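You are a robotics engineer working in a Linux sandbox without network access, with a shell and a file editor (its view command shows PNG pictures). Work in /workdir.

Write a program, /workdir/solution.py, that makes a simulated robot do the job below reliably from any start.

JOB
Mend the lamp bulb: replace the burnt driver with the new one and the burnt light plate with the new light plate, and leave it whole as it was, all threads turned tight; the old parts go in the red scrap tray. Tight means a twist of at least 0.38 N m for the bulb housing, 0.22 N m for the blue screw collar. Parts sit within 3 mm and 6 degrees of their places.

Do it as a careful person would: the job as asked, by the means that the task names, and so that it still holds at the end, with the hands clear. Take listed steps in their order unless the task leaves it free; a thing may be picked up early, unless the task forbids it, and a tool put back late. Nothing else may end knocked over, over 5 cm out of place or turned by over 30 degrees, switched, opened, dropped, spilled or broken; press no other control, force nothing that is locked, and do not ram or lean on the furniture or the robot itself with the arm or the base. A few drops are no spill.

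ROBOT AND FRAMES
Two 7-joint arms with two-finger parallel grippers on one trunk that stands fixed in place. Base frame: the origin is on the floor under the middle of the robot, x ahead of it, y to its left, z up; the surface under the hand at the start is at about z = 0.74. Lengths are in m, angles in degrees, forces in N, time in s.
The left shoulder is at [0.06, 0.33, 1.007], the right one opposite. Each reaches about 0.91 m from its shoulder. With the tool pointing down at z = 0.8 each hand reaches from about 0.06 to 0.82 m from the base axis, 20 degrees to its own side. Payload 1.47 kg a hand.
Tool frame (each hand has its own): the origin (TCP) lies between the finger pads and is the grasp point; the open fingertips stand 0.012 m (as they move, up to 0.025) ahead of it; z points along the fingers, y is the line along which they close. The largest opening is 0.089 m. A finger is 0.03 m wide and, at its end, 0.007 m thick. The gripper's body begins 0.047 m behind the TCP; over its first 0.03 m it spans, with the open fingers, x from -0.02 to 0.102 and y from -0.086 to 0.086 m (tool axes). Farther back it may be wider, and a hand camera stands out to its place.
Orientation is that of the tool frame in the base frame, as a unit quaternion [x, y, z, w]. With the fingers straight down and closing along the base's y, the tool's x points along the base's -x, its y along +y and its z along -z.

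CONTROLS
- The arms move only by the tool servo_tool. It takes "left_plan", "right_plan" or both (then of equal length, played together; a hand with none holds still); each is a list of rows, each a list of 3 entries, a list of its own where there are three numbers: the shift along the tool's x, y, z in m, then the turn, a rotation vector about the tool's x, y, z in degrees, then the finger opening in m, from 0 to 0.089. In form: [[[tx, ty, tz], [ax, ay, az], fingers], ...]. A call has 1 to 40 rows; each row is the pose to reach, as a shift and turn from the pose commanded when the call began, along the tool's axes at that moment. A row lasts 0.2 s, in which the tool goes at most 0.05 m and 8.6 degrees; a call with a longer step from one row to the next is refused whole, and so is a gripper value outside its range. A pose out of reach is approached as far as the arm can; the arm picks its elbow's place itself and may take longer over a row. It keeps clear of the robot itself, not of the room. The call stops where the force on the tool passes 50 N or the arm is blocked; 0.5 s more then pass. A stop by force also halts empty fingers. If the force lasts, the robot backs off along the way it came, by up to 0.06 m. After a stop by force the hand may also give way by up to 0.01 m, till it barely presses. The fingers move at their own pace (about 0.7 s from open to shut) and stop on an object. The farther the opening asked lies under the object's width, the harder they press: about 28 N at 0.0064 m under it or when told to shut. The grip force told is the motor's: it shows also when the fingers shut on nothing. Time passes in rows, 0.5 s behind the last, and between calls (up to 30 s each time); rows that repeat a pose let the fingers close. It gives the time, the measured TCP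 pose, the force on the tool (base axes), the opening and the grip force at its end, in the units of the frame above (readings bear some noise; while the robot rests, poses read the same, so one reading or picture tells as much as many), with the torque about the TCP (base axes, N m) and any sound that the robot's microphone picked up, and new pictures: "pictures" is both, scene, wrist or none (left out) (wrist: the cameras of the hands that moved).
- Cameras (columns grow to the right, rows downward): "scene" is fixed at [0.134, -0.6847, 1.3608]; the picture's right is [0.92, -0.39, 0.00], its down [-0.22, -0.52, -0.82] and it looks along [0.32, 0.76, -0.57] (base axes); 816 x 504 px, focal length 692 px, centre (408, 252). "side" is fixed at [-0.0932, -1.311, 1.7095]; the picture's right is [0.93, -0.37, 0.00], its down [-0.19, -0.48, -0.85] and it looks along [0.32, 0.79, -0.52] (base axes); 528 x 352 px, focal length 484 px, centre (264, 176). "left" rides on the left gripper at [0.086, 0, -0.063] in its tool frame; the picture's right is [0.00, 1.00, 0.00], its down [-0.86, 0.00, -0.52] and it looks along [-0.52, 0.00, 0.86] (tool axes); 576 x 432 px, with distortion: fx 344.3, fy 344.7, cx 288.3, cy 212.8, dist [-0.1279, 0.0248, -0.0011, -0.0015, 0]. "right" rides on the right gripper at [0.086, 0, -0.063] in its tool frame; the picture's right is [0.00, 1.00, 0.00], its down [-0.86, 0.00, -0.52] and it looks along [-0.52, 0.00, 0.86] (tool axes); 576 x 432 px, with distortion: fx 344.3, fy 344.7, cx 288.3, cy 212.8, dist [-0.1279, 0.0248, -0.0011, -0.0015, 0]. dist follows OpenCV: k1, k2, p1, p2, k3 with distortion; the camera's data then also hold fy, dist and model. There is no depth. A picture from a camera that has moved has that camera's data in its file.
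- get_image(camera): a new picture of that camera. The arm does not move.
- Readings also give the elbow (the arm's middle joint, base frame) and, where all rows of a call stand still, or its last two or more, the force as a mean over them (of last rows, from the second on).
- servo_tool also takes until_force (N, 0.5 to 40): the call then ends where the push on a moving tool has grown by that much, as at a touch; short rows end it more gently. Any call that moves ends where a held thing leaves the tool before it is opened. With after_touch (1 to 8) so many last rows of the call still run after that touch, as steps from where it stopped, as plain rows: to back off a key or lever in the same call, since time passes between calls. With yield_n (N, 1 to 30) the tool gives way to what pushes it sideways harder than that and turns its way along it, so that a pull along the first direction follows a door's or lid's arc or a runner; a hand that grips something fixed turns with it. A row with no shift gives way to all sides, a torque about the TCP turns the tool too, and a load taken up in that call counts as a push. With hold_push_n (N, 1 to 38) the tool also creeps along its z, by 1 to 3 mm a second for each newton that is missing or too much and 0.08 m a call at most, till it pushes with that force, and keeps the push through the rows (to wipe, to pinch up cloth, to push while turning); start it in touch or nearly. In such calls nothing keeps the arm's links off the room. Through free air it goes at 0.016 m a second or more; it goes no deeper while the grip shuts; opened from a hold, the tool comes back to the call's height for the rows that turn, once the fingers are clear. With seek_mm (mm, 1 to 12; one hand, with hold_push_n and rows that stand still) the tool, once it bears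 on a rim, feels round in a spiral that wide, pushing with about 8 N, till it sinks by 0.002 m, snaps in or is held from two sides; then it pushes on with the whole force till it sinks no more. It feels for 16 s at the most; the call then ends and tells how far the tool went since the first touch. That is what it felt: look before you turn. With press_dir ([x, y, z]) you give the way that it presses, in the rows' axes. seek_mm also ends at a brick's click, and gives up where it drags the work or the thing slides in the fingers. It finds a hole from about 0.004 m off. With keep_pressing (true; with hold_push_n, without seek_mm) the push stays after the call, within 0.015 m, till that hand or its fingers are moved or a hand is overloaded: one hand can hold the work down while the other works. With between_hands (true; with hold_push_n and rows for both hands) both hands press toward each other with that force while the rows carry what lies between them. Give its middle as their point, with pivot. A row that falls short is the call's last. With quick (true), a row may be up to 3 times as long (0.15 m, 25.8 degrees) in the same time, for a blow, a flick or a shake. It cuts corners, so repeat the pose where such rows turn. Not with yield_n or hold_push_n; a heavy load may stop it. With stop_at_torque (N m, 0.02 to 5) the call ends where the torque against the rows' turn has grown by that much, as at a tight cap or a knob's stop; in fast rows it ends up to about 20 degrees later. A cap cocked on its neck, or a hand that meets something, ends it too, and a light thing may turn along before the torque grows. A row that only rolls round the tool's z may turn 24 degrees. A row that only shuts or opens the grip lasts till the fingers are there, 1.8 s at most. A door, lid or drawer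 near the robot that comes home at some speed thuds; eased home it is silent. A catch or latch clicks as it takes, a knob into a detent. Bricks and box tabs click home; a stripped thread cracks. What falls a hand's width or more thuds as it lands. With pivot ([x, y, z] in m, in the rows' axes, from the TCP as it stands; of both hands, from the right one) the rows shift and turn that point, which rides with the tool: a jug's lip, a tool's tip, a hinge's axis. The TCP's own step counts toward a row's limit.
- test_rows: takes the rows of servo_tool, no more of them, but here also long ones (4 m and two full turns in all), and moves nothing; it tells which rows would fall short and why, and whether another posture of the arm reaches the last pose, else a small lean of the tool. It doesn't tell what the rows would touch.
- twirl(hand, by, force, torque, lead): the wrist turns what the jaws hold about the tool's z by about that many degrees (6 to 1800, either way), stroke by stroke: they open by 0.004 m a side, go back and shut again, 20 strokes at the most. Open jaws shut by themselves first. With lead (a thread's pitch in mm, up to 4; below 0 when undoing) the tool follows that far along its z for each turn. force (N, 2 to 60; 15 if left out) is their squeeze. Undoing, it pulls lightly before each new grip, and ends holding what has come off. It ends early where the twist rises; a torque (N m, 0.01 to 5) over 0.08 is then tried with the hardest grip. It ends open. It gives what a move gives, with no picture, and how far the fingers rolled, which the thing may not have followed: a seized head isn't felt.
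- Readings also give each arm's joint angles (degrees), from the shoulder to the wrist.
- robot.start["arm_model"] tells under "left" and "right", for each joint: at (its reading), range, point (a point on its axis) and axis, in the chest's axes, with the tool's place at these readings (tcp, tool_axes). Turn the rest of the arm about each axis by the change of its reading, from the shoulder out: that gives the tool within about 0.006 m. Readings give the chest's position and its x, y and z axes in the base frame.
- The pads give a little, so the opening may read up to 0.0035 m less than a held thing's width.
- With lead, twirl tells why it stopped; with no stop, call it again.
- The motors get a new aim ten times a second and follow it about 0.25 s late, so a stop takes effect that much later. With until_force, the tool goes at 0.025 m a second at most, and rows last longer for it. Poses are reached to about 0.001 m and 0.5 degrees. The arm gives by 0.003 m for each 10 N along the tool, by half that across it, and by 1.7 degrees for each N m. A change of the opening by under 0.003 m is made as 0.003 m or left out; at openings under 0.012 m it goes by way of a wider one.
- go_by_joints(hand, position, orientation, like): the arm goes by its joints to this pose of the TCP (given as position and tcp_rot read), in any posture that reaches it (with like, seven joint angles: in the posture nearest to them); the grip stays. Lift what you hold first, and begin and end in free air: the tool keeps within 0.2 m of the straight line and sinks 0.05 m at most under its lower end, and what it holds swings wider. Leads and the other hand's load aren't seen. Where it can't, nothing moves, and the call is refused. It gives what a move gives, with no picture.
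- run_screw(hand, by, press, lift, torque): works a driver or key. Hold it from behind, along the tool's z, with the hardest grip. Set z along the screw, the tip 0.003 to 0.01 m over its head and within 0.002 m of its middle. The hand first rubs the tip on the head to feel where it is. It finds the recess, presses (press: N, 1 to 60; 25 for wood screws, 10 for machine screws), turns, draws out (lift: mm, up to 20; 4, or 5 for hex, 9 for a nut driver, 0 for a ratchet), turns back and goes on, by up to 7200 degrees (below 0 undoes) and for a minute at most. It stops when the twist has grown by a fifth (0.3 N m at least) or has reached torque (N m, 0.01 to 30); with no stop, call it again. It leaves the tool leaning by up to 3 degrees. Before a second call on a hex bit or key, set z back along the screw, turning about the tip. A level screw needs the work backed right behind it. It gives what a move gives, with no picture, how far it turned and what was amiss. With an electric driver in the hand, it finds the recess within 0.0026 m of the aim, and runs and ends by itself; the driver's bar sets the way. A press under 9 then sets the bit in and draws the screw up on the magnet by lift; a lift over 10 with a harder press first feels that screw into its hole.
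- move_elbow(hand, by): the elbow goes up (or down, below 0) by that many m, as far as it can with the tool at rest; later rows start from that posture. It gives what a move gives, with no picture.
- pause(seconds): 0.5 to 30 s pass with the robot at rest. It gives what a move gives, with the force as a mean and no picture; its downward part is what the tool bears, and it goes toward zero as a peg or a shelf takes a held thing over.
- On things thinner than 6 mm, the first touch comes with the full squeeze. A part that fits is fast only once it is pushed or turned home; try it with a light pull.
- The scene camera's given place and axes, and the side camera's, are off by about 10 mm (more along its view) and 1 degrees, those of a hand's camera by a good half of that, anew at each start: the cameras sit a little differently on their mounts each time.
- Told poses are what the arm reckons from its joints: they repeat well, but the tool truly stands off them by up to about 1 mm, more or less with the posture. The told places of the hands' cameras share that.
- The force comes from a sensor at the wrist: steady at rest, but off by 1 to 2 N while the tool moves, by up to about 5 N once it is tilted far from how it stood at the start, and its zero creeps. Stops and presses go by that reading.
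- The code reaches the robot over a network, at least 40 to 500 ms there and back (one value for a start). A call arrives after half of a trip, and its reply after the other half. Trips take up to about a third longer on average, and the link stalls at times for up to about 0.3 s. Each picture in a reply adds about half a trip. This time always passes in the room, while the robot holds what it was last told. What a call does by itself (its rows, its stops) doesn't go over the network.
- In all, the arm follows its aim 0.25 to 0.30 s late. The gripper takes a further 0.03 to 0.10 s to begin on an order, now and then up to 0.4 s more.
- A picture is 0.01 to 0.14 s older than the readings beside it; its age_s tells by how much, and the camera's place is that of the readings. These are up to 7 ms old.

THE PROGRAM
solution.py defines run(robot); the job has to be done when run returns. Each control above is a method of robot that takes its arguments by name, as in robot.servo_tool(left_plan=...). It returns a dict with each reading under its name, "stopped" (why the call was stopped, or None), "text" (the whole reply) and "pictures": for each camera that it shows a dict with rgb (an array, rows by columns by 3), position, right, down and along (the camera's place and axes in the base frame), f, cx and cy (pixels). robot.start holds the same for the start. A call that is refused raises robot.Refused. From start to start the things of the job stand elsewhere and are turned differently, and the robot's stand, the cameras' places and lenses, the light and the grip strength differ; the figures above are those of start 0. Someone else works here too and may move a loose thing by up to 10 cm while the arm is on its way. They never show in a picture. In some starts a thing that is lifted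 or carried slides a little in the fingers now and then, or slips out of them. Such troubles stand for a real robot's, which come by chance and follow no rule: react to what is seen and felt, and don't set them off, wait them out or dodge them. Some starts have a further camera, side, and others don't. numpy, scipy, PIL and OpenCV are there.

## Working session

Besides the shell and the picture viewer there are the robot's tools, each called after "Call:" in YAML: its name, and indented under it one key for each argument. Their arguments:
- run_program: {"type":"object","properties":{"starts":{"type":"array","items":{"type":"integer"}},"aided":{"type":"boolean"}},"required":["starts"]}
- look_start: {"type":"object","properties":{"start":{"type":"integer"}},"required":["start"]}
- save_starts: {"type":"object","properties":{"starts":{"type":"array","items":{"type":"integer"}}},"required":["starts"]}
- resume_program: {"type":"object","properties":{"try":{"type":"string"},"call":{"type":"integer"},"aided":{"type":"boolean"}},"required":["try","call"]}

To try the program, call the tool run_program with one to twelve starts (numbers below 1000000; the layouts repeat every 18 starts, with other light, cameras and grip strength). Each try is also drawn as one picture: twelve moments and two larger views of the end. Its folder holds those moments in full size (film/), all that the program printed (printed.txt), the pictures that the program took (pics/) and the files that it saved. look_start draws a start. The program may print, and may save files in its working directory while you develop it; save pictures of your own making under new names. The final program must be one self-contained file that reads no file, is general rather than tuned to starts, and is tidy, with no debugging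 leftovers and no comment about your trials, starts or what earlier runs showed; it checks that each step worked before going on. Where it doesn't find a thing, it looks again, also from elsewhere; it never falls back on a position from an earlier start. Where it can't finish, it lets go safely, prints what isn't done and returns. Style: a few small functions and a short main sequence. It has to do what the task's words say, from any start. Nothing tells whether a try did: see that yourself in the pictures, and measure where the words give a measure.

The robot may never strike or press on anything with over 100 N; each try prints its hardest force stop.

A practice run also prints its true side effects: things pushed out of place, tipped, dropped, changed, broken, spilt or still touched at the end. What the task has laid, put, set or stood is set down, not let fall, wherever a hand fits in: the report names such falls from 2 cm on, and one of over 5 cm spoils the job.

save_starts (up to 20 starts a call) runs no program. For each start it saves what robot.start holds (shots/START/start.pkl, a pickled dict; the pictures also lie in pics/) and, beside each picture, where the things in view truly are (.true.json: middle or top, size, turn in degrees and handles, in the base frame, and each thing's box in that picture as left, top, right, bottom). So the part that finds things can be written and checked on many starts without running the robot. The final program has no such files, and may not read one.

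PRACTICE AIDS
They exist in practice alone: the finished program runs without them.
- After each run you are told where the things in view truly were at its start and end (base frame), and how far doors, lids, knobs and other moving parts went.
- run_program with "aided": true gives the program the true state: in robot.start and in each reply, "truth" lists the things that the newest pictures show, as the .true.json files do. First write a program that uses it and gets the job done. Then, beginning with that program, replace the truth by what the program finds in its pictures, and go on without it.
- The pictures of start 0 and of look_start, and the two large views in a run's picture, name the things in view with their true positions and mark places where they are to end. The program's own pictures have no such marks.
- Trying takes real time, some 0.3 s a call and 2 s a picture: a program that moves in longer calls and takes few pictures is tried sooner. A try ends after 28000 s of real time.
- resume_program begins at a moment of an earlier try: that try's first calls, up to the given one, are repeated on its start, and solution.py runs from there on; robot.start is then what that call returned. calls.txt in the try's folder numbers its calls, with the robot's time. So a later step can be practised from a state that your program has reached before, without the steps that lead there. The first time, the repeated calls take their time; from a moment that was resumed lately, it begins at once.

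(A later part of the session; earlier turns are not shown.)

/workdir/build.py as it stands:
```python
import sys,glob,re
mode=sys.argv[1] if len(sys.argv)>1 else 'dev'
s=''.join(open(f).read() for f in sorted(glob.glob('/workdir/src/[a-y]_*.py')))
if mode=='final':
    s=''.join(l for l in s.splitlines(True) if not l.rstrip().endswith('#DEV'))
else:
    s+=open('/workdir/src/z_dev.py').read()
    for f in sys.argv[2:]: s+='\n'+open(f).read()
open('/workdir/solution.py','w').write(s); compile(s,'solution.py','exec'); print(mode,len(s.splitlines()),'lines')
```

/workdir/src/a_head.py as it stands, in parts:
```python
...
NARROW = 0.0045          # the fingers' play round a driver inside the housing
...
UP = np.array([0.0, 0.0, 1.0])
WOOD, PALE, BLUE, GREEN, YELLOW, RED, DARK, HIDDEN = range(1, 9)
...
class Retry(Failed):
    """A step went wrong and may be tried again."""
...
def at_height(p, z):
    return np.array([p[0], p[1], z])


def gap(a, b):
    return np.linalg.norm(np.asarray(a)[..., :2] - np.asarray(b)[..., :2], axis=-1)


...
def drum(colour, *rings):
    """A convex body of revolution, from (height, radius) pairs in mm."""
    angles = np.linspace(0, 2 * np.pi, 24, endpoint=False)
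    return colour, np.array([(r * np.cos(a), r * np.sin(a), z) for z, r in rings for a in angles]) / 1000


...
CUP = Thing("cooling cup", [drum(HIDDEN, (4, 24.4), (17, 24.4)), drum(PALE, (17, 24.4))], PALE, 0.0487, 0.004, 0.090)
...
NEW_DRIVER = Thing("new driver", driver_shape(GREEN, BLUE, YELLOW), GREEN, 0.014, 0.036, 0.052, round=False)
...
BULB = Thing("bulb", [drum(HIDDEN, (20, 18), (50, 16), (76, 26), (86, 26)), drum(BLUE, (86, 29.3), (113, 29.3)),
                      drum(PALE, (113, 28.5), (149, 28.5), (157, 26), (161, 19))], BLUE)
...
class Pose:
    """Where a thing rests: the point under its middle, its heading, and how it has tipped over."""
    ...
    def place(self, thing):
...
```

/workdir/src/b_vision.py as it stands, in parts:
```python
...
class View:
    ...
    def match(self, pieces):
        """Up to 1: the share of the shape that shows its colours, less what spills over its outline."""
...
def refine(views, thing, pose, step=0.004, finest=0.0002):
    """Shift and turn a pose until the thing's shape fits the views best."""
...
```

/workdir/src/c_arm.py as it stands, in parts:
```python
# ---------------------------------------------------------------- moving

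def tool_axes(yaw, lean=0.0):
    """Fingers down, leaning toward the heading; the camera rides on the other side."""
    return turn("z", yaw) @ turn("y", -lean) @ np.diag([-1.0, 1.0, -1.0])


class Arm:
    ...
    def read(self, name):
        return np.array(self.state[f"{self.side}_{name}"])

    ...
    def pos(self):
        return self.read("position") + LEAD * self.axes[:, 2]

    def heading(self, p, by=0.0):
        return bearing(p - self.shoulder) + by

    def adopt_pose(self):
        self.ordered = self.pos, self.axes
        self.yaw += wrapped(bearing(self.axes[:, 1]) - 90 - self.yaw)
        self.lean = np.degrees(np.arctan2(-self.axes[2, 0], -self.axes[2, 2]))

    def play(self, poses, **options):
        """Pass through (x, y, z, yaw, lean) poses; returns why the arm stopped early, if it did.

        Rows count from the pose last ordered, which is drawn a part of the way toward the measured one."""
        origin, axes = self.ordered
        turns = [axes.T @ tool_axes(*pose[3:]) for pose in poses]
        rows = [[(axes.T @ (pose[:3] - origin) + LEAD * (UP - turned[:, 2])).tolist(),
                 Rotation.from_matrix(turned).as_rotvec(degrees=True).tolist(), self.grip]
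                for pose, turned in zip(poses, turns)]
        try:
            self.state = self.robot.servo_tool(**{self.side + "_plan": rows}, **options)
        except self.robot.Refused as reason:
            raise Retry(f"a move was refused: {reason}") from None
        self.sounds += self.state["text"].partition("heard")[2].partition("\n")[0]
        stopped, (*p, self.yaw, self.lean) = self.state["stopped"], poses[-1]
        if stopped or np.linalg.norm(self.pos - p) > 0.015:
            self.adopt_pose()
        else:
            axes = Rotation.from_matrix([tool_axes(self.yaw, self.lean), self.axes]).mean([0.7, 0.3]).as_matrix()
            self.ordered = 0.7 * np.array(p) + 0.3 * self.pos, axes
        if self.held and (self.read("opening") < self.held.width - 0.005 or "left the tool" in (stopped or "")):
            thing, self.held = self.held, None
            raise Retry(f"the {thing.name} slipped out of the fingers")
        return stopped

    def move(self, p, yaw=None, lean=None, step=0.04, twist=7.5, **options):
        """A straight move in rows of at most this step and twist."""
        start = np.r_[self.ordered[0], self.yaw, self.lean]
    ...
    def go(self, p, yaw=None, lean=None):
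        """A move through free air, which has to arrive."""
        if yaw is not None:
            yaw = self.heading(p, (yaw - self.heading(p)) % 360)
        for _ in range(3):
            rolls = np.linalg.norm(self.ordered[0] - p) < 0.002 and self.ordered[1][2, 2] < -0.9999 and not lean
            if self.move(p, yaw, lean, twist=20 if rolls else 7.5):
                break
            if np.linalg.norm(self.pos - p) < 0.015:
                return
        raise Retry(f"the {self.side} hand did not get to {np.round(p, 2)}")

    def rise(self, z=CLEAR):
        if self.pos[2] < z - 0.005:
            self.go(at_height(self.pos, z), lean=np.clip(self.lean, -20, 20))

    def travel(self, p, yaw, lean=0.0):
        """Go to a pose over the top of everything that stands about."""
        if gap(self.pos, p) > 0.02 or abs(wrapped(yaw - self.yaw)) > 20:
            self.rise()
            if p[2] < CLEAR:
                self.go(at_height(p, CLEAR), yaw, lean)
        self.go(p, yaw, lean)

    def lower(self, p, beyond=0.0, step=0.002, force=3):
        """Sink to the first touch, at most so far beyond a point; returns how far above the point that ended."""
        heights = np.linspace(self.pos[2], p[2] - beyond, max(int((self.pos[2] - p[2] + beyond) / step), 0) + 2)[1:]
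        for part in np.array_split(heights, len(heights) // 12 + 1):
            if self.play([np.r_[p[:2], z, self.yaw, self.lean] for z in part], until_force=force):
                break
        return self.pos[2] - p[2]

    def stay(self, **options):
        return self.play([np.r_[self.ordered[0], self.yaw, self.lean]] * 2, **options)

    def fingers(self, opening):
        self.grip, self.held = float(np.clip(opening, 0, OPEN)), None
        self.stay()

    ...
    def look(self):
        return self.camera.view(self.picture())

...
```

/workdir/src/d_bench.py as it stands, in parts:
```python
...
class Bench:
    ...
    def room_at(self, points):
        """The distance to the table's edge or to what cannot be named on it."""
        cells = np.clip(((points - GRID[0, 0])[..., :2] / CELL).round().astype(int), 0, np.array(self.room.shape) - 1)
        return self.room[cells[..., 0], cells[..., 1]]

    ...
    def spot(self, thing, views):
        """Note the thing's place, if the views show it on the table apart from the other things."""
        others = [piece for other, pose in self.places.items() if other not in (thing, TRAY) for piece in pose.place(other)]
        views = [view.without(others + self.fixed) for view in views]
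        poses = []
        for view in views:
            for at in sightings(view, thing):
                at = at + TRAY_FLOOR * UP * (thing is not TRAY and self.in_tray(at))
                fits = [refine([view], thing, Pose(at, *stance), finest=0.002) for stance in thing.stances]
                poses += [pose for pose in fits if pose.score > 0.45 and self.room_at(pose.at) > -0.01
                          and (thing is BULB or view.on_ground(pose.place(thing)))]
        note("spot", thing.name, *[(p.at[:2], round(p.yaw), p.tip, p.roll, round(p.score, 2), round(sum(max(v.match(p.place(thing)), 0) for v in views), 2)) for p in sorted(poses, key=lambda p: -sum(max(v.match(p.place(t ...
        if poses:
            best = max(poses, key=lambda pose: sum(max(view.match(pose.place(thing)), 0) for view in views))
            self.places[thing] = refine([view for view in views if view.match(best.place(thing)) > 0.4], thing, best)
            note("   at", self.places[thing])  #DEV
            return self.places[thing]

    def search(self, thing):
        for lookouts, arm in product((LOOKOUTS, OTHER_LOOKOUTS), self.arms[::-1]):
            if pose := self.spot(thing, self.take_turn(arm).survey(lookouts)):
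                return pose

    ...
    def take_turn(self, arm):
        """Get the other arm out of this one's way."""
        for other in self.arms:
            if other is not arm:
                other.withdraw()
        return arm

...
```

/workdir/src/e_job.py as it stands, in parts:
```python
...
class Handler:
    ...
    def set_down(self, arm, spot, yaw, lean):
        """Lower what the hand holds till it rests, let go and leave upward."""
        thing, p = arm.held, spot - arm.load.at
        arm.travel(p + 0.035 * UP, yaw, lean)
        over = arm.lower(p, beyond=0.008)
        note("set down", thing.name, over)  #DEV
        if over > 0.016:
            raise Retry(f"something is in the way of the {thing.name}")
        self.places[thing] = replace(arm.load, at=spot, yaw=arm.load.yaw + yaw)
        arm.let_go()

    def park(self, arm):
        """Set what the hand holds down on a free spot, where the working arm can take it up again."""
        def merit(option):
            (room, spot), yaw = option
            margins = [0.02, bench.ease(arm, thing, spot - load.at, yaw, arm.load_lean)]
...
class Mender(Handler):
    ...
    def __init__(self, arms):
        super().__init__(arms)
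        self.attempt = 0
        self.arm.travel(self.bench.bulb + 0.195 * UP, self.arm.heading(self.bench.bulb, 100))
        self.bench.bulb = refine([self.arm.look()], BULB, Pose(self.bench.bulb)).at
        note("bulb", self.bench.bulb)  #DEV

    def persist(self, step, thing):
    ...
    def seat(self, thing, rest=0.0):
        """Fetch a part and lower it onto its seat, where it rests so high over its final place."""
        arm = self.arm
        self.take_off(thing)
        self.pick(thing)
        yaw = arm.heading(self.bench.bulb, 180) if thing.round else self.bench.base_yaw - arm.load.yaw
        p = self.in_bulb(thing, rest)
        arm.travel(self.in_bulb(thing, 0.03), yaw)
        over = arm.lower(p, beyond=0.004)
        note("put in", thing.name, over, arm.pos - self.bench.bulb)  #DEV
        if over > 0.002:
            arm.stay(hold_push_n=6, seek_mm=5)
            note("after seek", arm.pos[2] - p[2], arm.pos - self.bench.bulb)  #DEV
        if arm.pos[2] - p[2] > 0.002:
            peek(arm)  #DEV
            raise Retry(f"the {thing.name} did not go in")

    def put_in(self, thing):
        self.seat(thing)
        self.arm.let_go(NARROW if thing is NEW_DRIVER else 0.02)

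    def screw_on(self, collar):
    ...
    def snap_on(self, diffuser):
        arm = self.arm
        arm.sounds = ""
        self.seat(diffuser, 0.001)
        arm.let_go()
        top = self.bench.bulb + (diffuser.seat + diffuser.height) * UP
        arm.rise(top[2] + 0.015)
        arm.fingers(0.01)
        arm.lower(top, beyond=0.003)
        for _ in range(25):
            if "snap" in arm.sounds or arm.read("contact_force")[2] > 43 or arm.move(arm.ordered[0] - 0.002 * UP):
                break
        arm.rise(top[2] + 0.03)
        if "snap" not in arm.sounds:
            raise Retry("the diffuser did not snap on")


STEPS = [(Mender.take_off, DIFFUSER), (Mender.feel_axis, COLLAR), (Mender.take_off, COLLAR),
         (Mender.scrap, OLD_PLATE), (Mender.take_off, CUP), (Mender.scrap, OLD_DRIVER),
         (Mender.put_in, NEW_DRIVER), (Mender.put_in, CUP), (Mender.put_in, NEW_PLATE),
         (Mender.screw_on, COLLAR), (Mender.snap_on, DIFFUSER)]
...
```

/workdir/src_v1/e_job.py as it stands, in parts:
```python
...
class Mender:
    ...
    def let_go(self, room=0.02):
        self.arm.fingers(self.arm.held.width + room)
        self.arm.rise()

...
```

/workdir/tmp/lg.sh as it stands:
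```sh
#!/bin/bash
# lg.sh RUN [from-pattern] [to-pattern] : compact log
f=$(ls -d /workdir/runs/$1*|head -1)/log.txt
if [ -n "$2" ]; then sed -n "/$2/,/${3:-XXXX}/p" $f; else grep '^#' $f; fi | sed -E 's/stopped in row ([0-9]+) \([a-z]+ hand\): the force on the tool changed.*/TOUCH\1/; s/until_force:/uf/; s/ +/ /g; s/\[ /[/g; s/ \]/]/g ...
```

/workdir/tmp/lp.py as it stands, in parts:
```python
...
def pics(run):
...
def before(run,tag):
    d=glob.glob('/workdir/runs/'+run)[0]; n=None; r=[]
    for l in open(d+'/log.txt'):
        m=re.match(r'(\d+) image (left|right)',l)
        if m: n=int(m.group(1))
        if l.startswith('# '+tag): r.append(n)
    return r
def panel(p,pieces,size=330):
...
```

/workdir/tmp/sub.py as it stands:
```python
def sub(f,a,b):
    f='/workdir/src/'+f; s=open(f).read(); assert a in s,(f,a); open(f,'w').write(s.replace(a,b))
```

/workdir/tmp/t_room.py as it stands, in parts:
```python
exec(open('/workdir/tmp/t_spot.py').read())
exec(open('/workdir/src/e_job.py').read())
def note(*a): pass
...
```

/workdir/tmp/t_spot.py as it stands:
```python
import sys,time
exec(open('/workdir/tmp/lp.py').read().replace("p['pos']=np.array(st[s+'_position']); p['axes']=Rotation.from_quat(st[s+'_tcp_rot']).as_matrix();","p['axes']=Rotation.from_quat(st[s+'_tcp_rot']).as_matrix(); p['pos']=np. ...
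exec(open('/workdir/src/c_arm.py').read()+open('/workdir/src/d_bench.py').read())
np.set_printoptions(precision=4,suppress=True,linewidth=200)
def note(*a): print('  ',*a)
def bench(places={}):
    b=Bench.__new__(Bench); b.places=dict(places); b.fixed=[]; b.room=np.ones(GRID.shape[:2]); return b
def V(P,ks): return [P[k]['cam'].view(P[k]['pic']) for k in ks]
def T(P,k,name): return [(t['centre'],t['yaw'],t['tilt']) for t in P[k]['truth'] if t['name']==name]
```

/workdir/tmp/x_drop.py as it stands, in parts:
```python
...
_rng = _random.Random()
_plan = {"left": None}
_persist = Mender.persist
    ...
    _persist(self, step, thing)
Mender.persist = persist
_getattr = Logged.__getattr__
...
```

```bash
cd /workdir; for s in 20 21 32; do echo == $s; grep -B4 -A7 "seek_mm" runs/019_start$s/log.txt | sed -E 's/ +/ /g; s/([^0-9])0\./\1./g; s/ j\[[^]]*\]//; s/, /,/g' | cut -c1-200; done; grep -h -o "stopped in.*\|left hand [a-z].*\|right hand [a-z].*" runs/01[789]*/log.txt | sed -E 's/[0-9]+/N/g; s/left|right/S/g' | cut -c1-110| sort | uniq -c | sort -rn | head -20
```

```text
== 20
 T new driver c[.545,-.03,.847] yaw -89.0 tilt 2 z[.821,.872]
163 L t303 n9 [ .5443 -.0299 .8661] y-89.3 l-.2 F[-.4,.3,.3] T[-.02,.02,.0] o.0139 g25 until_force:3 stopped in row 9 (left hand): the force on the tool changed by as much as was asked; the commanded 
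 T new driver c[.545,-.03,.83] yaw -89.0 tilt 2 z[.805,.855]
# put in new driver .0131 [-.0005 -.0003 .1011] 
164 L t321 n2 [ .5433 -.0283 .8537] y-89.8 l1.9 F[10.2,-4.3,3.1] T[-.21,-.44,-.05] o.0139 g25 hold_push_n:6 seek_mm:5 the left tool went since the first touch: [-.0016,.0011,.0001]
 T new driver c[.544,-.029,.818] yaw -90.0 tilt 2 z[.792,.843]
# after seek .0007 [-.0012 .0004 .0887] 
165 L t324 n2 [ .5405 -.0285 .8518] y-89.7 l1.0 F[6.7,-2.3,2.6] T[-.13,-.14,-.03] o.0197 g1 
 T new driver c[.543,-.03,.818] yaw -90.0 tilt 5 z[.792,.843]
166 L t325 n3 [ .5352 -.0272 .9195] y-89.6 l.1 F[.2,.5,.3] T[-.07,.03,.0] o.0187 g0 
 T new driver c[.545,-.03,.817] yaw -90.0 tilt 0 z[.792,.842]
# ==== step put_in cooling cup @05:52
== 21
232 L t404 n9 [ .4954 -.0294 .8808] y-219.5 l-.0 F[.4,.2,.1] T[-.06,.05,.01] o.0139 g25 until_force:3 stopped in row 6 (left hand): the force on the tool changed by as much as was asked; the commanded
 T cooling cup c[.495,-.03,.842] yaw -40.0 tilt 0 z[.83,.853]
 T new light plate c[.495,-.03,.858] yaw -98.0 tilt 0 z[.851,.865]
# put in new light plate .0048 [ . -.0003 .1158] 
233 L t411 n2 [ .4929 -.029 .8775] y-218.6 l-.8 F[.4,.1,1.0] T[-.07,-.01,.0] o.0139 g25 hold_push_n:6 seek_mm:5 the left tool went since the first touch: [-.0026,.0004,.0007] stopped in row 2 (left ha
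 T cooling cup c[.494,-.03,.842] yaw -39.0 tilt 1 z[.83,.854]
 T new light plate c[.493,-.03,.855] yaw -98.0 tilt 2 z[.847,.863]
# after seek .0015 [-.0021 .0001 .1125] 
234 L t412 n2 [ .4928 -.0288 .8774] y-218.5 l-1.0 F[.2,.3,-.1] T[-.07,.0,.01] o.0340 g0 
 T cooling cup c[.494,-.03,.842] yaw -39.0 tilt 0 z[.83,.853]
 T new light plate c[.494,-.03,.854] yaw -97.0 tilt 0 z[.847,.861]
235 L t413 n3 [ .493 -.0285 .9297] y-218.6 l-.8 F[.2,.1,.2] T[-.04,.02,.0] o.0340 g0 
== 32
 T new light plate c[.446,-.129,.866] yaw -101.0 tilt 0 z[.859,.873]
239 R t470 n8 [ .445 -.1295 .8803] y-152.6 l.3 F[-.1,-.6,-.1] T[.08,-.02,-.01] o.0140 g25 until_force:3 stopped in row 6 (right hand): the force on the tool changed by as much as was asked; the comman
 T new light plate c[.446,-.129,.858] yaw -101.0 tilt 0 z[.851,.866]
# put in new light plate .0043 [-.0002 .0005 .1153] 
240 R t477 n2 [ .4453 -.1316 .8762] y-152.5 l-.4 F[-1.0,.3,.8] T[-.02,-.05,-.01] o.0140 g25 hold_push_n:6 seek_mm:5 the right tool went since the first touch: [.0002,-.0021,-.0041] stopped in row 2 (r
 T cooling cup c[.446,-.131,.842] yaw 89.0 tilt 0 z[.83,.853]
 T new light plate c[.446,-.131,.854] yaw -99.0 tilt 1 z[.847,.862]
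# after seek .0002 [ .0003 -.0013 .1112] 
241 R t478 n2 [ .4453 -.1317 .8762] y-152.6 l-.4 F[.0,-.4,-.1] T[.06,-.01,-.01] o.0340 g0 
 T new light plate c[.446,-.131,.854] yaw -99.0 tilt 0 z[.847,.861]
242 R t480 n3 [ .4456 -.1318 .9304] y-152.5 l-.4 F[-.1,-.5,-.8] T[.07,-.02,-.01] o.0340 g0 
# ==== step screw_on collar @05:59
    256 stopped in row N (S hand): the force on the tool changed by as much as was asked; the commanded pose now li
    211 S hand out of reach, approached as far as the arm can: row N
    125 stopped in row N (S hand): the force on the tool changed by as much as was asked; the commanded pose now l
     20 stopped in row N (S hand): the torque grew by the amount asked; the commanded pose is now the measured one
      8 stopped in row N (S hand): it sank and bears again, or is held from two sides; the commanded pose is now th
      8 S hand out of reach, approached as far as the arm can: row N (row N: the arm would meet the robot's body; s
      7 S hand out of reach, approached as far as the arm can: row N (row N: the arm would meet the other arm; shor
      6 stopped in row N (S hand): the force on the tool changed by as much as was asked; the commanded pose now 
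      4 stopped in row N (S hand): the torque grew by the amount asked; the commanded pose is now the measured on
      4 stopped in row N (S hand): the held thing S the tool; the commanded pose is now the measured one
      4 S hand out of reach, approached as far as the arm can: row N stops so far: N
      4 S hand out of reach, approached as far as the arm can: row N (row N: joint N at its end (N is at the should
      3 stopped in row N (S hand): it sank and bears again, or is held from two sides; the commanded pose is now t
      3 S hand out of reach, approached as far as the arm can: row N (row N: the arm is stretched; short by N.N m
      2 S hand out of reach, approached as far as the arm can: row N (row N: the arm is stretched; short by N.N stops 
      2 S hand out of reach, approached as far as the arm can: row N (row N: the arm is stretched; short by N.N m stop
      2 S hand out of reach, approached as far as the arm can: row N (row N: joint N at its end (N is at the should st
      2 S hand did not get to [-N.    N.N  N.N] 
      2 S hand did not get to [ N.N -N.N  N.N ] 
      1 stopped in row N (S hand): the arm was blocked (forearm on something outside); the commanded pose is now th
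```

```bash
cd /workdir; grep -h "seek_mm" runs/01[789]*/log.txt | sed -E 's/ +/ /g; s/([^0-9])0\./\1./g; s/ j\[[^]]*\]//; s/, /,/g; s/hold_push_n:6 seek_mm:5//; s/the (left|right) tool went since the first touch//' | cut -c1-170; grep -rh -o "the commanded pose now l.*" runs/*/printed.txt runs/*/calls.txt 2>/dev/null | sed -E 's/[0-9]+/N/g' | cut -c1-200 | sort | uniq -c | sort -rn | head -5; head -c 600 runs/019_start23/calls.txt
```

```text
182 R t326 n2 [ .4945 -.0809 .8592] y-267.9 l.6 F[.0,.3,1.9] T[-.02,.02,.0] o.0486 g24  : [-.0017,-.0009,-.0037] stopped in row 2 (right hand): it sank and bears again,or
205 R t366 n2 [ .4957 -.0809 .8758] y-269.8 l-.2 F[.5,-.1,.8] T[.01,.07,.0] o.0140 g26  : [-.0005,-.0012,-.0053] stopped in row 2 (right hand): it sank and bears again,or
180 L t318 n2 [ .4436 -.0285 .8534] y-89.0 l.2 F[-.2,.1,.3] T[-.07,-.04,-.01] o.0139 g25  : [-.0014,.0012,.0] stopped in row 2 (left hand): it sank and bears again,or is 
289 L t522 n2 [ .4444 -.0287 .8837] y-253.3 l-.6 F[.9,-.7,.8] T[.01,.02,-.01] o.0576 g28  : [-.0008,.0011,.0003] stopped in row 2 (left hand): it sank and bears again,or 
163 R t338 n2 [ .4449 -.1287 .8535] y90.0 l-1.5 F[3.6,-11.9,8.6] T[-.43,-.12,-.1] o.0141 g25  : [-.0004,.0017,.0001]
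261 L t412 n2 [ .4947 -.0291 .8601] y-221.4 l-.6 F[5.3,-1.3,2.6] T[-.08,-.01,.02] o.0587 g26  : [-.0008,.0003,.0002]
335 L t657 n2 [.5928 .0203 .884 ] y-239.8 l-.6 F[.8,-.8,-.4] T[.04,-.08,-.01] o.0580 g27  : [-.0015,.0007,.0004] stopped in row 2 (left hand): it sank and bears again,or 
208 L t362 n2 [ .545 -.0802 .8579] y-268.7 l.8 F[-.3,-.2,-.6] T[.08,.03,.02] o.0484 g22  : [.001,.0001,-.004] stopped in row 2 (left hand): it sank and bears again,or is 
230 L t398 n2 [ .5424 -.0793 .8768] y-269.8 l-.4 F[.4,-.7,-.2] T[.08,.01,.03] o.0136 g25  : [-.0019,.0014,.0005] stopped in row 2 (left hand): it sank and bears again,or 
301 L t527 n2 [ .5437 -.0791 .8831] y-250.9 l-.6 F[.6,-.7,.5] T[.08,.03,.02] o.0568 g26  : [-.0009,.0009,.0002] stopped in row 2 (left hand): it sank and bears again,or i
407 L t689 n2 [.6441 .0702 .8577] y-205.7 l-1.4 F[11.5,-3.6,3.3] T[.02,-.24,.04] o.0487 g25  : [-.0023,-.0002,-.0053]
470 L t796 n2 [.6432 .0694 .8766] y-203.0 l-.4 F[.3,-.3,.6] T[.01,-.05,.0] o.0141 g25  : [-.0025,-.0009,-.0036] stopped in row 2 (left hand): it sank and bears again,or i
164 L t321 n2 [ .5433 -.0283 .8537] y-89.8 l1.9 F[10.2,-4.3,3.1] T[-.21,-.44,-.05] o.0139 g25  : [-.0016,.0011,.0001]
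233 L t411 n2 [ .4929 -.029 .8775] y-218.6 l-.8 F[.4,.1,1.0] T[-.07,-.01,.0] o.0139 g25  : [-.0026,.0004,.0007] stopped in row 2 (left hand): it sank and bears again,or i
436 L t752 n2 [ .443 -.029 .8835] y-223.6 l-1.4 F[13.8,-4.4,2.7] T[-.11,-.18,-.05] o.0563 g24  : [-.0018,.001,.0003]
240 R t477 n2 [ .4453 -.1316 .8762] y-152.5 l-.4 F[-1.0,.3,.8] T[-.02,-.05,-.01] o.0140 g25  : [.0002,-.0021,-.0041] stopped in row 2 (right hand): it sank and bears agai
      9 the commanded pose now lies on the row's line, as far along as the tool got ["stopped in row N (right hand): the force on the tool changed by as much as was asked; the commanded pose now lies on the r
      5 the commanded pose now l']
1 1.0 s servo_tool
2 5.0 s servo_tool
3 6.8 s move_elbow
4 8.0 s servo_tool
5 11.8 s servo_tool
6 13.3 s move_elbow
7 16.7 s servo_tool
8 16.8 s get_image
9 18.9 s servo_tool
10 19.0 s get_image
11 21.2 s servo_tool
12 21.3 s get_image
13 22.7 s servo_tool
14 26.1 s servo_tool
15 27.0 s move_elbow
16 30.5 s servo_tool
17 30.6 s get_image
18 32.6 s servo_tool
19 32.7 s get_image
20 35.1 s servo_tool
21 35.2 s get_image
22 36.6 s servo_tool
23 40.0 s servo_tool
24 40.9 s move_elbow
25 48.4 s servo_tool
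26 48.5 s get_image
27 49.6 s servo_tool
28 51.4 s servo_tool
29 52.5 s servo_tool
30 54.9 s s
```

```bash
cd /workdir; python3 - <<'E'
import glob,re
for d in sorted(glob.glob('runs/019_*')):
    L=open(d+'/log.txt').read().split('# collar height')[1].split('# ==== step')[0].split('\n')
    rows=[l for l in L if re.match(r'\d+ [LR] ',l)]
    out=[]
    for l in rows:
        y=float(re.search(r' y(-?[\d.]+)',l).group(1)); T=float(re.search(r'T\[.*?, .*?, (.*?)\]',l).group(1)); g=re.search(r' g(\d+)',l).group(1)
        out.append('%.0f:%.2f'%(y,T))
    ty=[re.search(r'yaw (\S+)',l).group(1) for l in L if 'T blue' in l]
    print(d[9:],'g',re.search(r' g(\d+)',rows[-3]).group(1),' '.join(out[:1]+out[-13:-2]),'|',' '.join(ty[-6:]))
E
```

```text
start19 g 23 47:-0.01 -184:-0.02 -184:0.00 -188:0.11 -192:0.07 -196:0.11 -200:0.17 -203:0.22 -207:0.30 -212:0.40 -216:0.33 -220:0.52 | 180.0 176.0 173.0 168.0 166.0 165.0
start20 g 24 28:0.01 28:0.01 28:0.00 -196:0.00 -196:0.01 -200:0.13 -204:0.16 -208:0.21 -212:0.29 -216:0.36 -220:0.47 | -100.0 -105.0 -108.0 -112.0 -114.0 -118.0
start21 g 27 35:0.01 35:0.01 35:0.01 -199:0.01 -200:0.01 -203:0.28 -207:0.40 -210:0.70 | 18.0 14.0 10.0
start22 g 25 48:0.01 48:0.01 48:0.01 -184:0.00 -184:0.01 -187:0.24 -191:0.47 | -28.0 -31.0
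start23 g 28 27:0.01 27:0.01 27:0.01 -203:0.01 -203:0.01 -206:0.43 -210:0.57 | -18.0 -22.0
start27 g 25 32:-0.03 32:-0.03 32:-0.02 -200:-0.02 -200:-0.01 -204:0.31 -207:0.47 | -80.0 -84.0
start28 g 22 26:-0.01 26:0.00 -199:0.00 -199:-0.01 -203:0.09 -207:0.13 -211:0.21 -215:0.23 -219:0.34 -223:0.41 -227:0.41 -231:0.58 | -62.0 -66.0 -70.0 -73.0 -74.0 -77.0
start29 g 24 -266:0.00 -266:0.00 -266:0.00 -130:-0.01 -130:-0.01 -134:0.12 -138:0.13 -142:0.20 -146:0.30 -150:0.44 -154:0.40 -158:0.46 | -15.0 -19.0 -23.0 -27.0 -28.0 -29.0
start31 g 25 50:0.01 50:0.01 50:0.02 -184:0.02 -184:0.02 -188:0.30 -191:0.47 | -59.0 -63.0
start32 g 24 -262:-0.01 -262:-0.01 -262:0.00 -132:-0.01 -132:0.00 -136:0.42 -140:0.63 | -78.0 -82.0
start33 g 25 19:-0.01 19:-0.01 19:-0.01 -203:-0.02 -203:0.01 -206:0.12 -211:0.18 -215:0.22 -218:0.30 -222:0.41 -226:0.58 | -26.0 -30.0 -34.0 -38.0 -42.0 -46.0
start34 g 27 33:0.01 33:0.01 32:0.00 -203:0.00 -203:0.01 -207:0.22 -211:0.35 -215:0.55 | 18.0 14.0 10.0
```

```bash
cd /workdir; python3 - <<'E'
import sys; sys.path.insert(0,'tmp')
from sub import sub
f='c_arm.py'
sub(f,'''        stopped, (*p, self.yaw, self.lean) = self.state["stopped"], poses[-1]
''','''        stopped, (*p, self.yaw, self.lean) = self.state["stopped"] or "", poses[-1]
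''')
sub(f,'''or "left the tool" in (stopped or "")):''','''or LOST in stopped):''')
sub(f,'''                return stopped

    def go(''','''                break
        return stopped

    def go(''')
sub(f,'''            if self.move(p, yaw, lean, twist=20 if rolls else 7.5):
                break
''','''            stopped = self.move(p, yaw, lean, twist=20 if rolls else 7.5)
            if stopped and LOST not in stopped:
                break
''')
sub(f,'''# ---------------------------------------------------------------- moving

''','''# ---------------------------------------------------------------- moving

LOST = "the held thing left the tool"


''')
sub(f,'''    def fingers(self, opening):''','''    def feel_in(self):
        """Feel for the seat under the held part, then give way to any sideways push that is left."""
        self.stay(hold_push_n=6, seek_mm=5)
        for _ in range(5):
            self.adopt_pose()
            push = at_height(self.read("contact_force"), 0)
            if np.linalg.norm(push) < 2.5:
                break
            self.move(self.pos + push / 4000)

    def fingers(self, opening):''')
sub('d_bench.py','''self.room_at(pose.at) > -0.01
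''','''self.room_at(pose.at) > min(thing.radius, 0.03) - 0.012
''')
f='e_job.py'
sub(f,'''            arm.stay(hold_push_n=6, seek_mm=5)
''','''            arm.feel_in()
''')
sub(f,'''        self.arm.travel(self.bench.bulb + 0.195 * UP, self.arm.heading(self.bench.bulb, 100))
        self.bench.bulb = refine([self.arm.look()], BULB, Pose(self.bench.bulb)).at
        note("bulb", self.bench.bulb)  #DEV
''','''        self.bench.bulb = self.view_bulb().at

    def view_bulb(self):
        """The pose in which a whole bulb fits the view from close above it."""
        arm, bulb = self.bench.take_turn(self.arm), self.bench.bulb
        arm.travel(bulb + 0.195 * UP, arm.heading(bulb, 100))
        pose = refine([arm.look()], BULB, Pose(bulb))
        note("bulb", pose)  #DEV
        return pose
''')
E
cat > tmp/t_b.py <<'E'
exec(open('/workdir/tmp/t_spot.py').read())
for run in sorted(glob.glob('/workdir/runs/019_*')):
    P=pics(os.path.basename(run)); k=list(P)[6]; v=V(P,[k]); t=T(P,k,'white diffuser')[0][0]
    p=refine(v,BULB,Pose(at_height(t,.74))); print(run[-7:],k,round(p.score,2),round(1000*gap(p.at,t),1))
E
python3 tmp/t_b.py
```

```text
start19 26 0.96 1.1
start20 26 0.96 0.8
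start21 26 0.96 0.6
start22 26 0.96 0.2
start23 26 0.95 1.1
start27 26 0.96 0.8
start28 26 0.97 0.8
start29 26 0.95 2.5
start31 26 0.96 1.6
start32 27 0.95 1.7
start33 26 0.96 1.0
start34 26 0.95 0.0
```

```bash
cd /workdir; for d in runs/019_*; do echo "$(basename $d) $(grep -h '^# set down' $d/log.txt | sed -E 's/# set down //; s/0\./\./' | tr '\n' ' ')"; done; W=200 tmp/lg.sh 019_start28 "step take_off diffuser" "# park"; W=200 tmp/lg.sh 019_start28 "step take_off collar" "# park" | tail -32
```

```text
019_start19 diffuser .0002  collar -.0002  burnt light plate .0008  cooling cup -.0003  burnt driver -.0006  new light plate -.0000  
019_start20 diffuser -.0000  collar -.0002  burnt light plate .0002  cooling cup -.0000  burnt driver -.0002  new light plate .0001  
019_start21 diffuser -.0054  collar .0006  burnt light plate -.0002  cooling cup -.0002  burnt driver -.0000  new driver .0001  
019_start22 diffuser -.0000  collar .0006  burnt light plate -.0005  cooling cup -.0002  burnt driver -.0003  new driver -.0002  new light plate .0012  
019_start23 diffuser -.0000  collar -.0002  burnt light plate -.0000  cooling cup -.0002  burnt driver -.0003  new driver .0009  diffuser -.0001  diffuser -.0002  
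019_start27 diffuser .0001  collar .0003  burnt light plate -.0003  cooling cup -.0002  burnt driver -.0002  new driver -.0000  
019_start28 diffuser -.0034  collar .0006  burnt light plate -.0003  cooling cup -.0003  burnt driver -.0001  new light plate .0000  
019_start29 diffuser -.0000  collar -.0004  burnt light plate .0013  cooling cup -.0005  burnt driver .0017  new driver -.0001  
019_start31 diffuser -.0047  collar .0001  burnt light plate -.0002  cooling cup -.0006  burnt driver -.0002  new driver .0000  
019_start32 diffuser .0002  collar -.0001  burnt light plate -.0001  cooling cup -.0004  burnt driver -.0003  new light plate -.0000  
019_start33 diffuser -.0002  collar .0003  burnt light plate -.0002  cooling cup -.0002  burnt driver -.0007  new driver -.0001  cooling cup .0000  
019_start34 diffuser .0001  collar .0002  burnt light plate -.0005  cooling cup -.0004  burnt driver -.0004  new driver .0003  
# ==== step take_off diffuser @05:35
27 L t62 n2 [.4911 -.0316 .9596] y60.0 l.1 F[-.3,.0,-.1] T[.0,-.04,-.01] o.0888 g0 
28 L t65 n5 [.4954 -.0305 .9301] y-269.9 l-.0 F[-.1,-.3,.0] T[.05,-.02,.01] o.0888 g0 
29 L t66 n2 [.4955 -.0306 .9173] y90.0 l.0 F[-.1,-.3,-.1] T[.04,-.02,.0] o.0888 g0 
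30 L t69 n9 [.4949 -.0311 .882] y90.0 l.2 F[.0,-.2,-.1] T[.04,.0,-.01] o.0888 g0 uf4
31 L t71 n2 [.495 -.0312 .8824] y90.0 l.0 F[.2,-.4,.0] T[.05,.03,.01] o.0564 g24 
32 L t74 n9 [.4953 -.0307 .9064] y90.0 l.0 F[.1,-.1,-.3] T[.01,.01,.0] o.0564 g24 uf40 heard: pop
 T white diffuser c[.495,-.029,.901] yaw -90.0 tilt 0 z[.877,.925]
33 L t75 n2 [.4955 -.0308 .9302] y90.0 l.0 F[-.5,-.3,-.5] T[.04,-.07,.0] o.0564 g24 
 T white diffuser c[.495,-.029,.925] yaw -90.0 tilt 0 z[.901,.949]
# park [.34 -.02 .74] 156.3402 .0670 .0300 
69 L t148 n2 [.4952 -.0294 .8547] y-104.8 l.2 F[.0,-.4,-.1] T[.06,-.02,-.01] o.0777 g0 
 T blue screw collar c[.495,-.03,.845] yaw 30.0 tilt 0 z[.828,.861]
70 L t151 n8 [.4949 -.0297 .8551] y-233.9 l-.0 F[-.2,-.4,-.1] T[.06,-.03,-.01] o.0777 g0 
71 L t153 n7 [.4947 -.0297 .8548] y15.4 l.0 F[-.2,-.2,-.2] T[.04,-.04,.0] o.0777 g0 
72 L t155 n2 [.4948 -.0296 .8551] y15.5 l.0 F[-.4,.0,.2] T[.06,-.04,.0] o.0588 g26 
73 L t158 n10 [.4954 -.0297 .8556] y-217.7 l-.0 F[-.1,-.5,.1] T[.02,-.01,.04] o.0588 g26 
 T blue screw collar c[.495,-.03,.846] yaw 157.0 tilt 0 z[.829,.862]
74 L t161 n9 [.4949 -.0293 .8565] y-104.2 l-.0 F[1.4,1.6,-.1] T[.07,-.03,-.04] o.0588 g26 
 T blue screw collar c[.495,-.03,.846] yaw -90.0 tilt 0 z[.83,.863]
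75 L t162 n2 [.4947 -.0301 .8557] y-104.7 l-.0 F[-.2,-.3,-.1] T[.04,-.04,-.01] o.0780 g0 
76 L t165 n8 [.4945 -.0301 .8559] y-234.1 l-.0 F[.1,-.3,-.2] T[.05,.0,.0] o.0780 g0 
77 L t168 n7 [.4952 -.0297 .8558] y15.5 l-.1 F[.1,-.4,.1] T[.05,.01,.0] o.0780 g0 
78 L t170 n2 [.4951 -.0296 .856] y15.6 l-.1 F[-.4,.1,.5] T[.07,-.02,.0] o.0579 g26 
79 L t173 n10 [.4951 -.0293 .8569] y-217.6 l-.0 F[.2,-.2,.0] T[.05,.02,.02] o.0579 g26 
 T blue screw collar c[.495,-.03,.847] yaw 37.0 tilt 0 z[.831,.864]
80 L t175 n9 [.4949 -.0297 .8573] y-104.5 l-.0 F[-.2,-.6,.2] T[.05,.03,.01] o.0579 g26 
 T blue screw collar c[.495,-.03,.848] yaw 150.0 tilt 0 z[.831,.864]
81 L t177 n2 [.4949 -.0297 .8574] y-104.5 l-.0 F[.1,-.4,.1] T[.05,.03,.0] o.0783 g0 
82 L t180 n8 [.4946 -.0298 .857] y-234.0 l-.2 F[.0,-.4,.1] T[.06,.0,.0] o.0783 g0 
83 L t182 n7 [.4952 -.0299 .8572] y15.5 l-.2 F[.1,-.1,-.1] T[.02,.01,.01] o.0783 g0 
84 L t184 n2 [.4952 -.0296 .8574] y15.6 l-.2 F[-.5,1.1,.7] T[.07,.01,-.01] o.0585 g26 
85 L t187 n10 [.4954 -.0297 .8583] y-217.6 l.1 F[-1.7,.5,.5] T[.07,-.06,.0] o.0585 g26 
 T blue screw collar c[.495,-.03,.848] yaw -83.0 tilt 0 z[.832,.865]
86 L t190 n9 [.495 -.0302 .8587] y-104.7 l-.0 F[-.1,-.2,.0] T[.04,-.03,.01] o.0585 g26 
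 T blue screw collar c[.495,-.03,.849] yaw 30.0 tilt 0 z[.832,.865]
87 L t192 n8 [.495 -.03 .8708] y-104.7 l-.0 F[-.1,-.3,-.6] T[.04,-.03,.0] o.0585 g25 uf5
 T blue screw collar c[.495,-.03,.861] yaw 29.0 tilt 0 z[.844,.877]
88 L t194 n3 [.4948 -.03 .876] y-104.7 l-.0 F[.0,-.5,-.3] T[.07,.0,.0] o.0585 g26 uf8
 T blue screw collar c[.495,-.03,.866] yaw 29.0 tilt 0 z[.849,.883]
89 L t195 n3 [.4949 -.03 .9299] y-104.7 l-.0 F[.0,-.2,-.1] T[.03,.0,.0] o.0585 g26 
 T blue screw collar c[.495,-.03,.92] yaw 29.0 tilt 0 z[.904,.937]
# park [.38 -.14 .74] 130.7510 .0647 .0300 
```

```bash
cd /workdir; for s in 21 31; do W=200 tmp/lg.sh 019_start$s "# park" "step feel_axis" | head -16; done
```

```text
# park [.34 -.02 .74] 156.3402 .0670 .0300 
34 L t63 n5 [.3398 -.0201 .9302] y-255.0 l-.0 F[-.1,-.2,-.6] T[.02,-.02,.0] o.0564 g25 
 T white diffuser c[.34,-.021,.931] yaw -75.0 tilt 1 z[.906,.956]
35 image left
 T burnt light plate c[.495,-.03,.854] yaw -90.0 tilt 0 z[.847,.861]
36 L t64 n5 [.3404 -.0205 .8029] y-255.1 l.1 F[.5,-.3,.0] T[.03,.06,.0] o.0564 g25 
 T white diffuser c[.34,-.021,.804] yaw -75.0 tilt 1 z[.78,.829]
37 L t67 n11 [.34 -.0203 .7811] y-255.1 l.1 F[.3,-.1,-.6] T[.01,.04,.0] o.0564 g25 uf3
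 T white diffuser c[.34,-.021,.782] yaw -75.0 tilt 1 z[.758,.807]
38 L t70 n10 [.3402 -.0204 .7635] y-255.1 l.1 F[.3,-.3,-.2] T[.02,.03,-.01] o.0564 g25 uf3 TOUCH10
 T white diffuser c[.34,-.021,.764] yaw -75.0 tilt 1 z[.74,.789]
# set down diffuser -.0054 
39 L t71 n2 [.3402 -.0203 .7634] y-255.1 l.1 F[.1,-.2,-.2] T[.02,.01,-.01] o.0867 g0 
 T white diffuser c[.34,-.02,.764] yaw -75.0 tilt 0 z[.74,.788]
40 L t73 n6 [.3402 -.0198 .9303] y-255.0 l.0 F[.4,-.3,-.2] T[.03,.04,-.01] o.0867 g0 
# ==== step feel_axis collar @05:35
# park [.48 .08 .74] 150.7627 .0623 .0300 
33 L t62 n6 [.4798 .0807 .9297] y-239.8 l-.1 F[-.1,.0,-.4] T[.01,-.02,.01] o.0565 g24 
 T white diffuser c[.479,.082,.929] yaw -60.0 tilt 0 z[.905,.954]
34 image left
35 L t64 n5 [.4803 .0795 .8035] y-240.0 l.1 F[-.2,.2,-.2] T[-.03,-.04,.0] o.0565 g23 
 T white diffuser c[.479,.081,.803] yaw -60.0 tilt 0 z[.779,.828]
36 L t67 n11 [.4799 .0797 .7822] y-239.9 l.1 F[-.1,.2,-.2] T[-.03,-.01,.0] o.0565 g24 uf3
 T white diffuser c[.479,.081,.782] yaw -60.0 tilt 0 z[.758,.806]
37 L t70 n11 [.4804 .08 .7642] y-239.9 l.1 F[.3,.2,.5] T[-.04,.03,.01] o.0565 g24 uf3 TOUCH11
 T white diffuser c[.479,.082,.764] yaw -60.0 tilt 0 z[.74,.788]
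# set down diffuser -.0047 
38 L t71 n2 [.4803 .08 .7641] y-239.9 l.1 F[.1,.2,.0] T[-.04,.01,.0] o.0867 g0 
39 L t73 n6 [.4802 .0807 .9306] y-239.9 l.0 F[.0,.3,.0] T[-.05,.0,.0] o.0867 g0 
# ==== step feel_axis collar @05:35
# park [.46 .36 .74] 145.7108 .0540 .0300 
89 L t164 n18 [.4604 .3604 .9294] y-210.1 l.1 F[-.2,-.3,.0] T[.04,-.04,.01] o.0587 g25 
```

```bash
cd /workdir; cat > tmp/t_c.py <<'E'
exec(open('/workdir/tmp/t_spot.py').read())
ims=[]
for run in ['019_start19','019_start21','019_start27']:
    P=pics(run)
    for k in P:
        t=T(P,k,'cooling cup')
        if t and t[0][0][2]<.77 and gap(P[k]['pos'],t[0][0])<.02 and P[k]['pos'][2]<.82:
            pcs=Pose(at_height(t[0][0],.74)).place(CUP)+[(PALE,drum(PALE,(23,5))[1]+at_height(t[0][0],.74))]
            ims+=panel(P[k],pcs); break
cv2.imwrite('/workdir/tmp/a.png',np.vstack([np.hstack(ims[0::2]),np.hstack(ims[1::2])]))
E
python3 tmp/t_c.py
```

```text
(no output)
```

View /workdir/tmp/a.png

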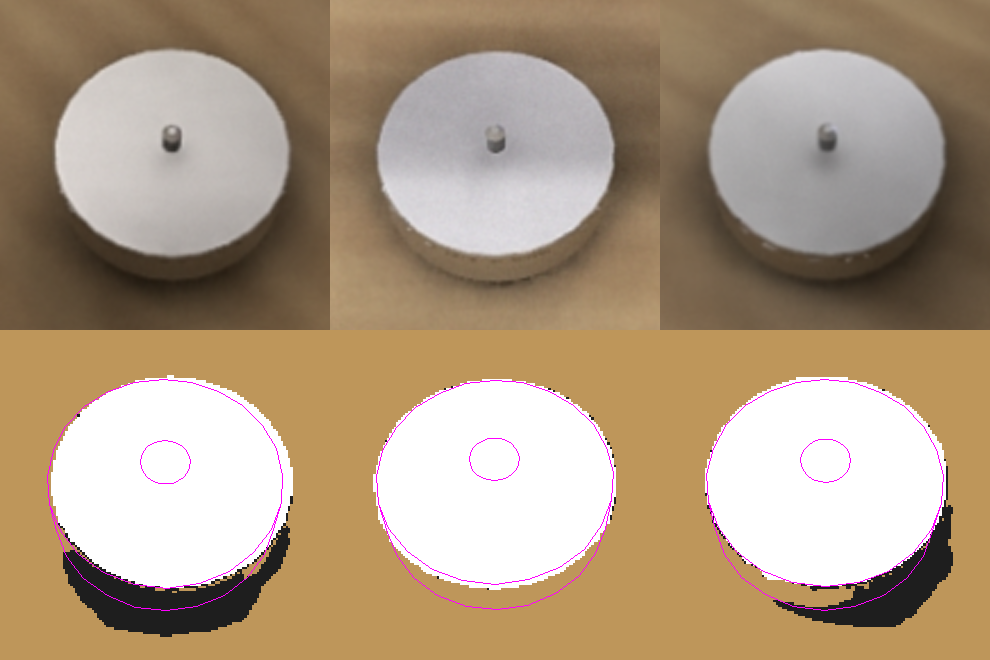

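```bash
cd /workdir; python3 - <<'E'
import sys; sys.path.insert(0,'tmp')
from sub import sub
f='e_job.py'
sub(f,'''    def put_in(self, thing):
        self.seat(thing)
        self.arm.let_go(NARROW if thing is NEW_DRIVER else 0.02)
''','''    def feel_top(self, thing):
        """Let go of a seated part and touch its top; returns how far that stands over its place."""
        arm, top = self.arm, self.bench.bulb + (thing.seat + thing.height) * UP
        arm.fingers(thing.width + (0.025 if thing.round else NARROW))
        arm.go(top + 0.015 * UP)
        arm.fingers(0.007)
        over = arm.lower(top, beyond=0.005)
        note("top", thing.name, over)  #DEV
        return over

    def put_in(self, thing):
        self.seat(thing)
        if abs(self.feel_top(thing)) > 0.0025:
            raise Retry(f"the {thing.name} does not lie on its seat")
        self.arm.rise()
''')
sub(f,'''        arm.let_go()
        top = self.bench.bulb + (diffuser.seat + diffuser.height) * UP
        arm.rise(top[2] + 0.015)
        arm.fingers(0.01)
        arm.lower(top, beyond=0.003)
''','''        self.feel_top(diffuser)
''')
sub(f,'''        arm.rise(top[2] + 0.03)
        if "snap" not in arm.sounds:
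''','''        arm.rise(arm.pos[2] + 0.03)
        if "snap" not in arm.sounds or self.view_bulb().score < 0.8:
''')
E
sed -n '/def recover/,/search/p' src/e_job.py; python3 build.py dev
```

```text
    def recover(self, thing, thorough):
        """After a mishap: empty the hand, back off, and see where the thing is now."""
        arm = min(self.bench.arms, key=lambda arm: (not arm.held, arm.pos[2]))
        if arm.held:
            self.park(arm)
        arm.let_go(0.004)
        peek(arm)  #DEV
        loose = self.places.pop(thing, None) or gap(arm.pos, self.bench.bulb) > 0.03
        if not self.bench.spot(thing, arm.look_round(arm.pos)) and (loose or thorough):
            self.bench.search(thing)
dev 963 lines
```

```bash
cd /workdir; python3 - <<'E'
s=open('tmp/x_drop.py').read()
a=s.index('P = {'); b=s.index('Mender.persist = persist')
s=s[:a]+'''import os as _os
_ORDER = [6, 5, 4, 3, 7, 8, 9, 10, 0, 2, 5, 6]
def persist(self, step, thing):
    k = int(_os.getcwd().split("start")[-1].split("/")[0]) if "start" in _os.getcwd() else _rng.randrange(12)
    if "k" not in _plan: _plan["k"] = _ORDER[k % 12]; note("cwd", _os.getcwd(), _plan["k"])
    _plan["left"] = _rng.uniform(0.01, 0.08) if STEPS.index((step, thing)) == _plan["k"] else None
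    _persist(self, step, thing)
'''+s[b:]
open('tmp/x_drop1.py','w').write(s)
E
python3 build.py dev tmp/x_drop1.py; ls runs/019_start19 | head
```

```text
dev 1003 lines
calls.txt
film
film.png
log.txt
p008.pkl
p010.pkl
p012.pkl
p017.pkl
p019.pkl
p021.pkl
```

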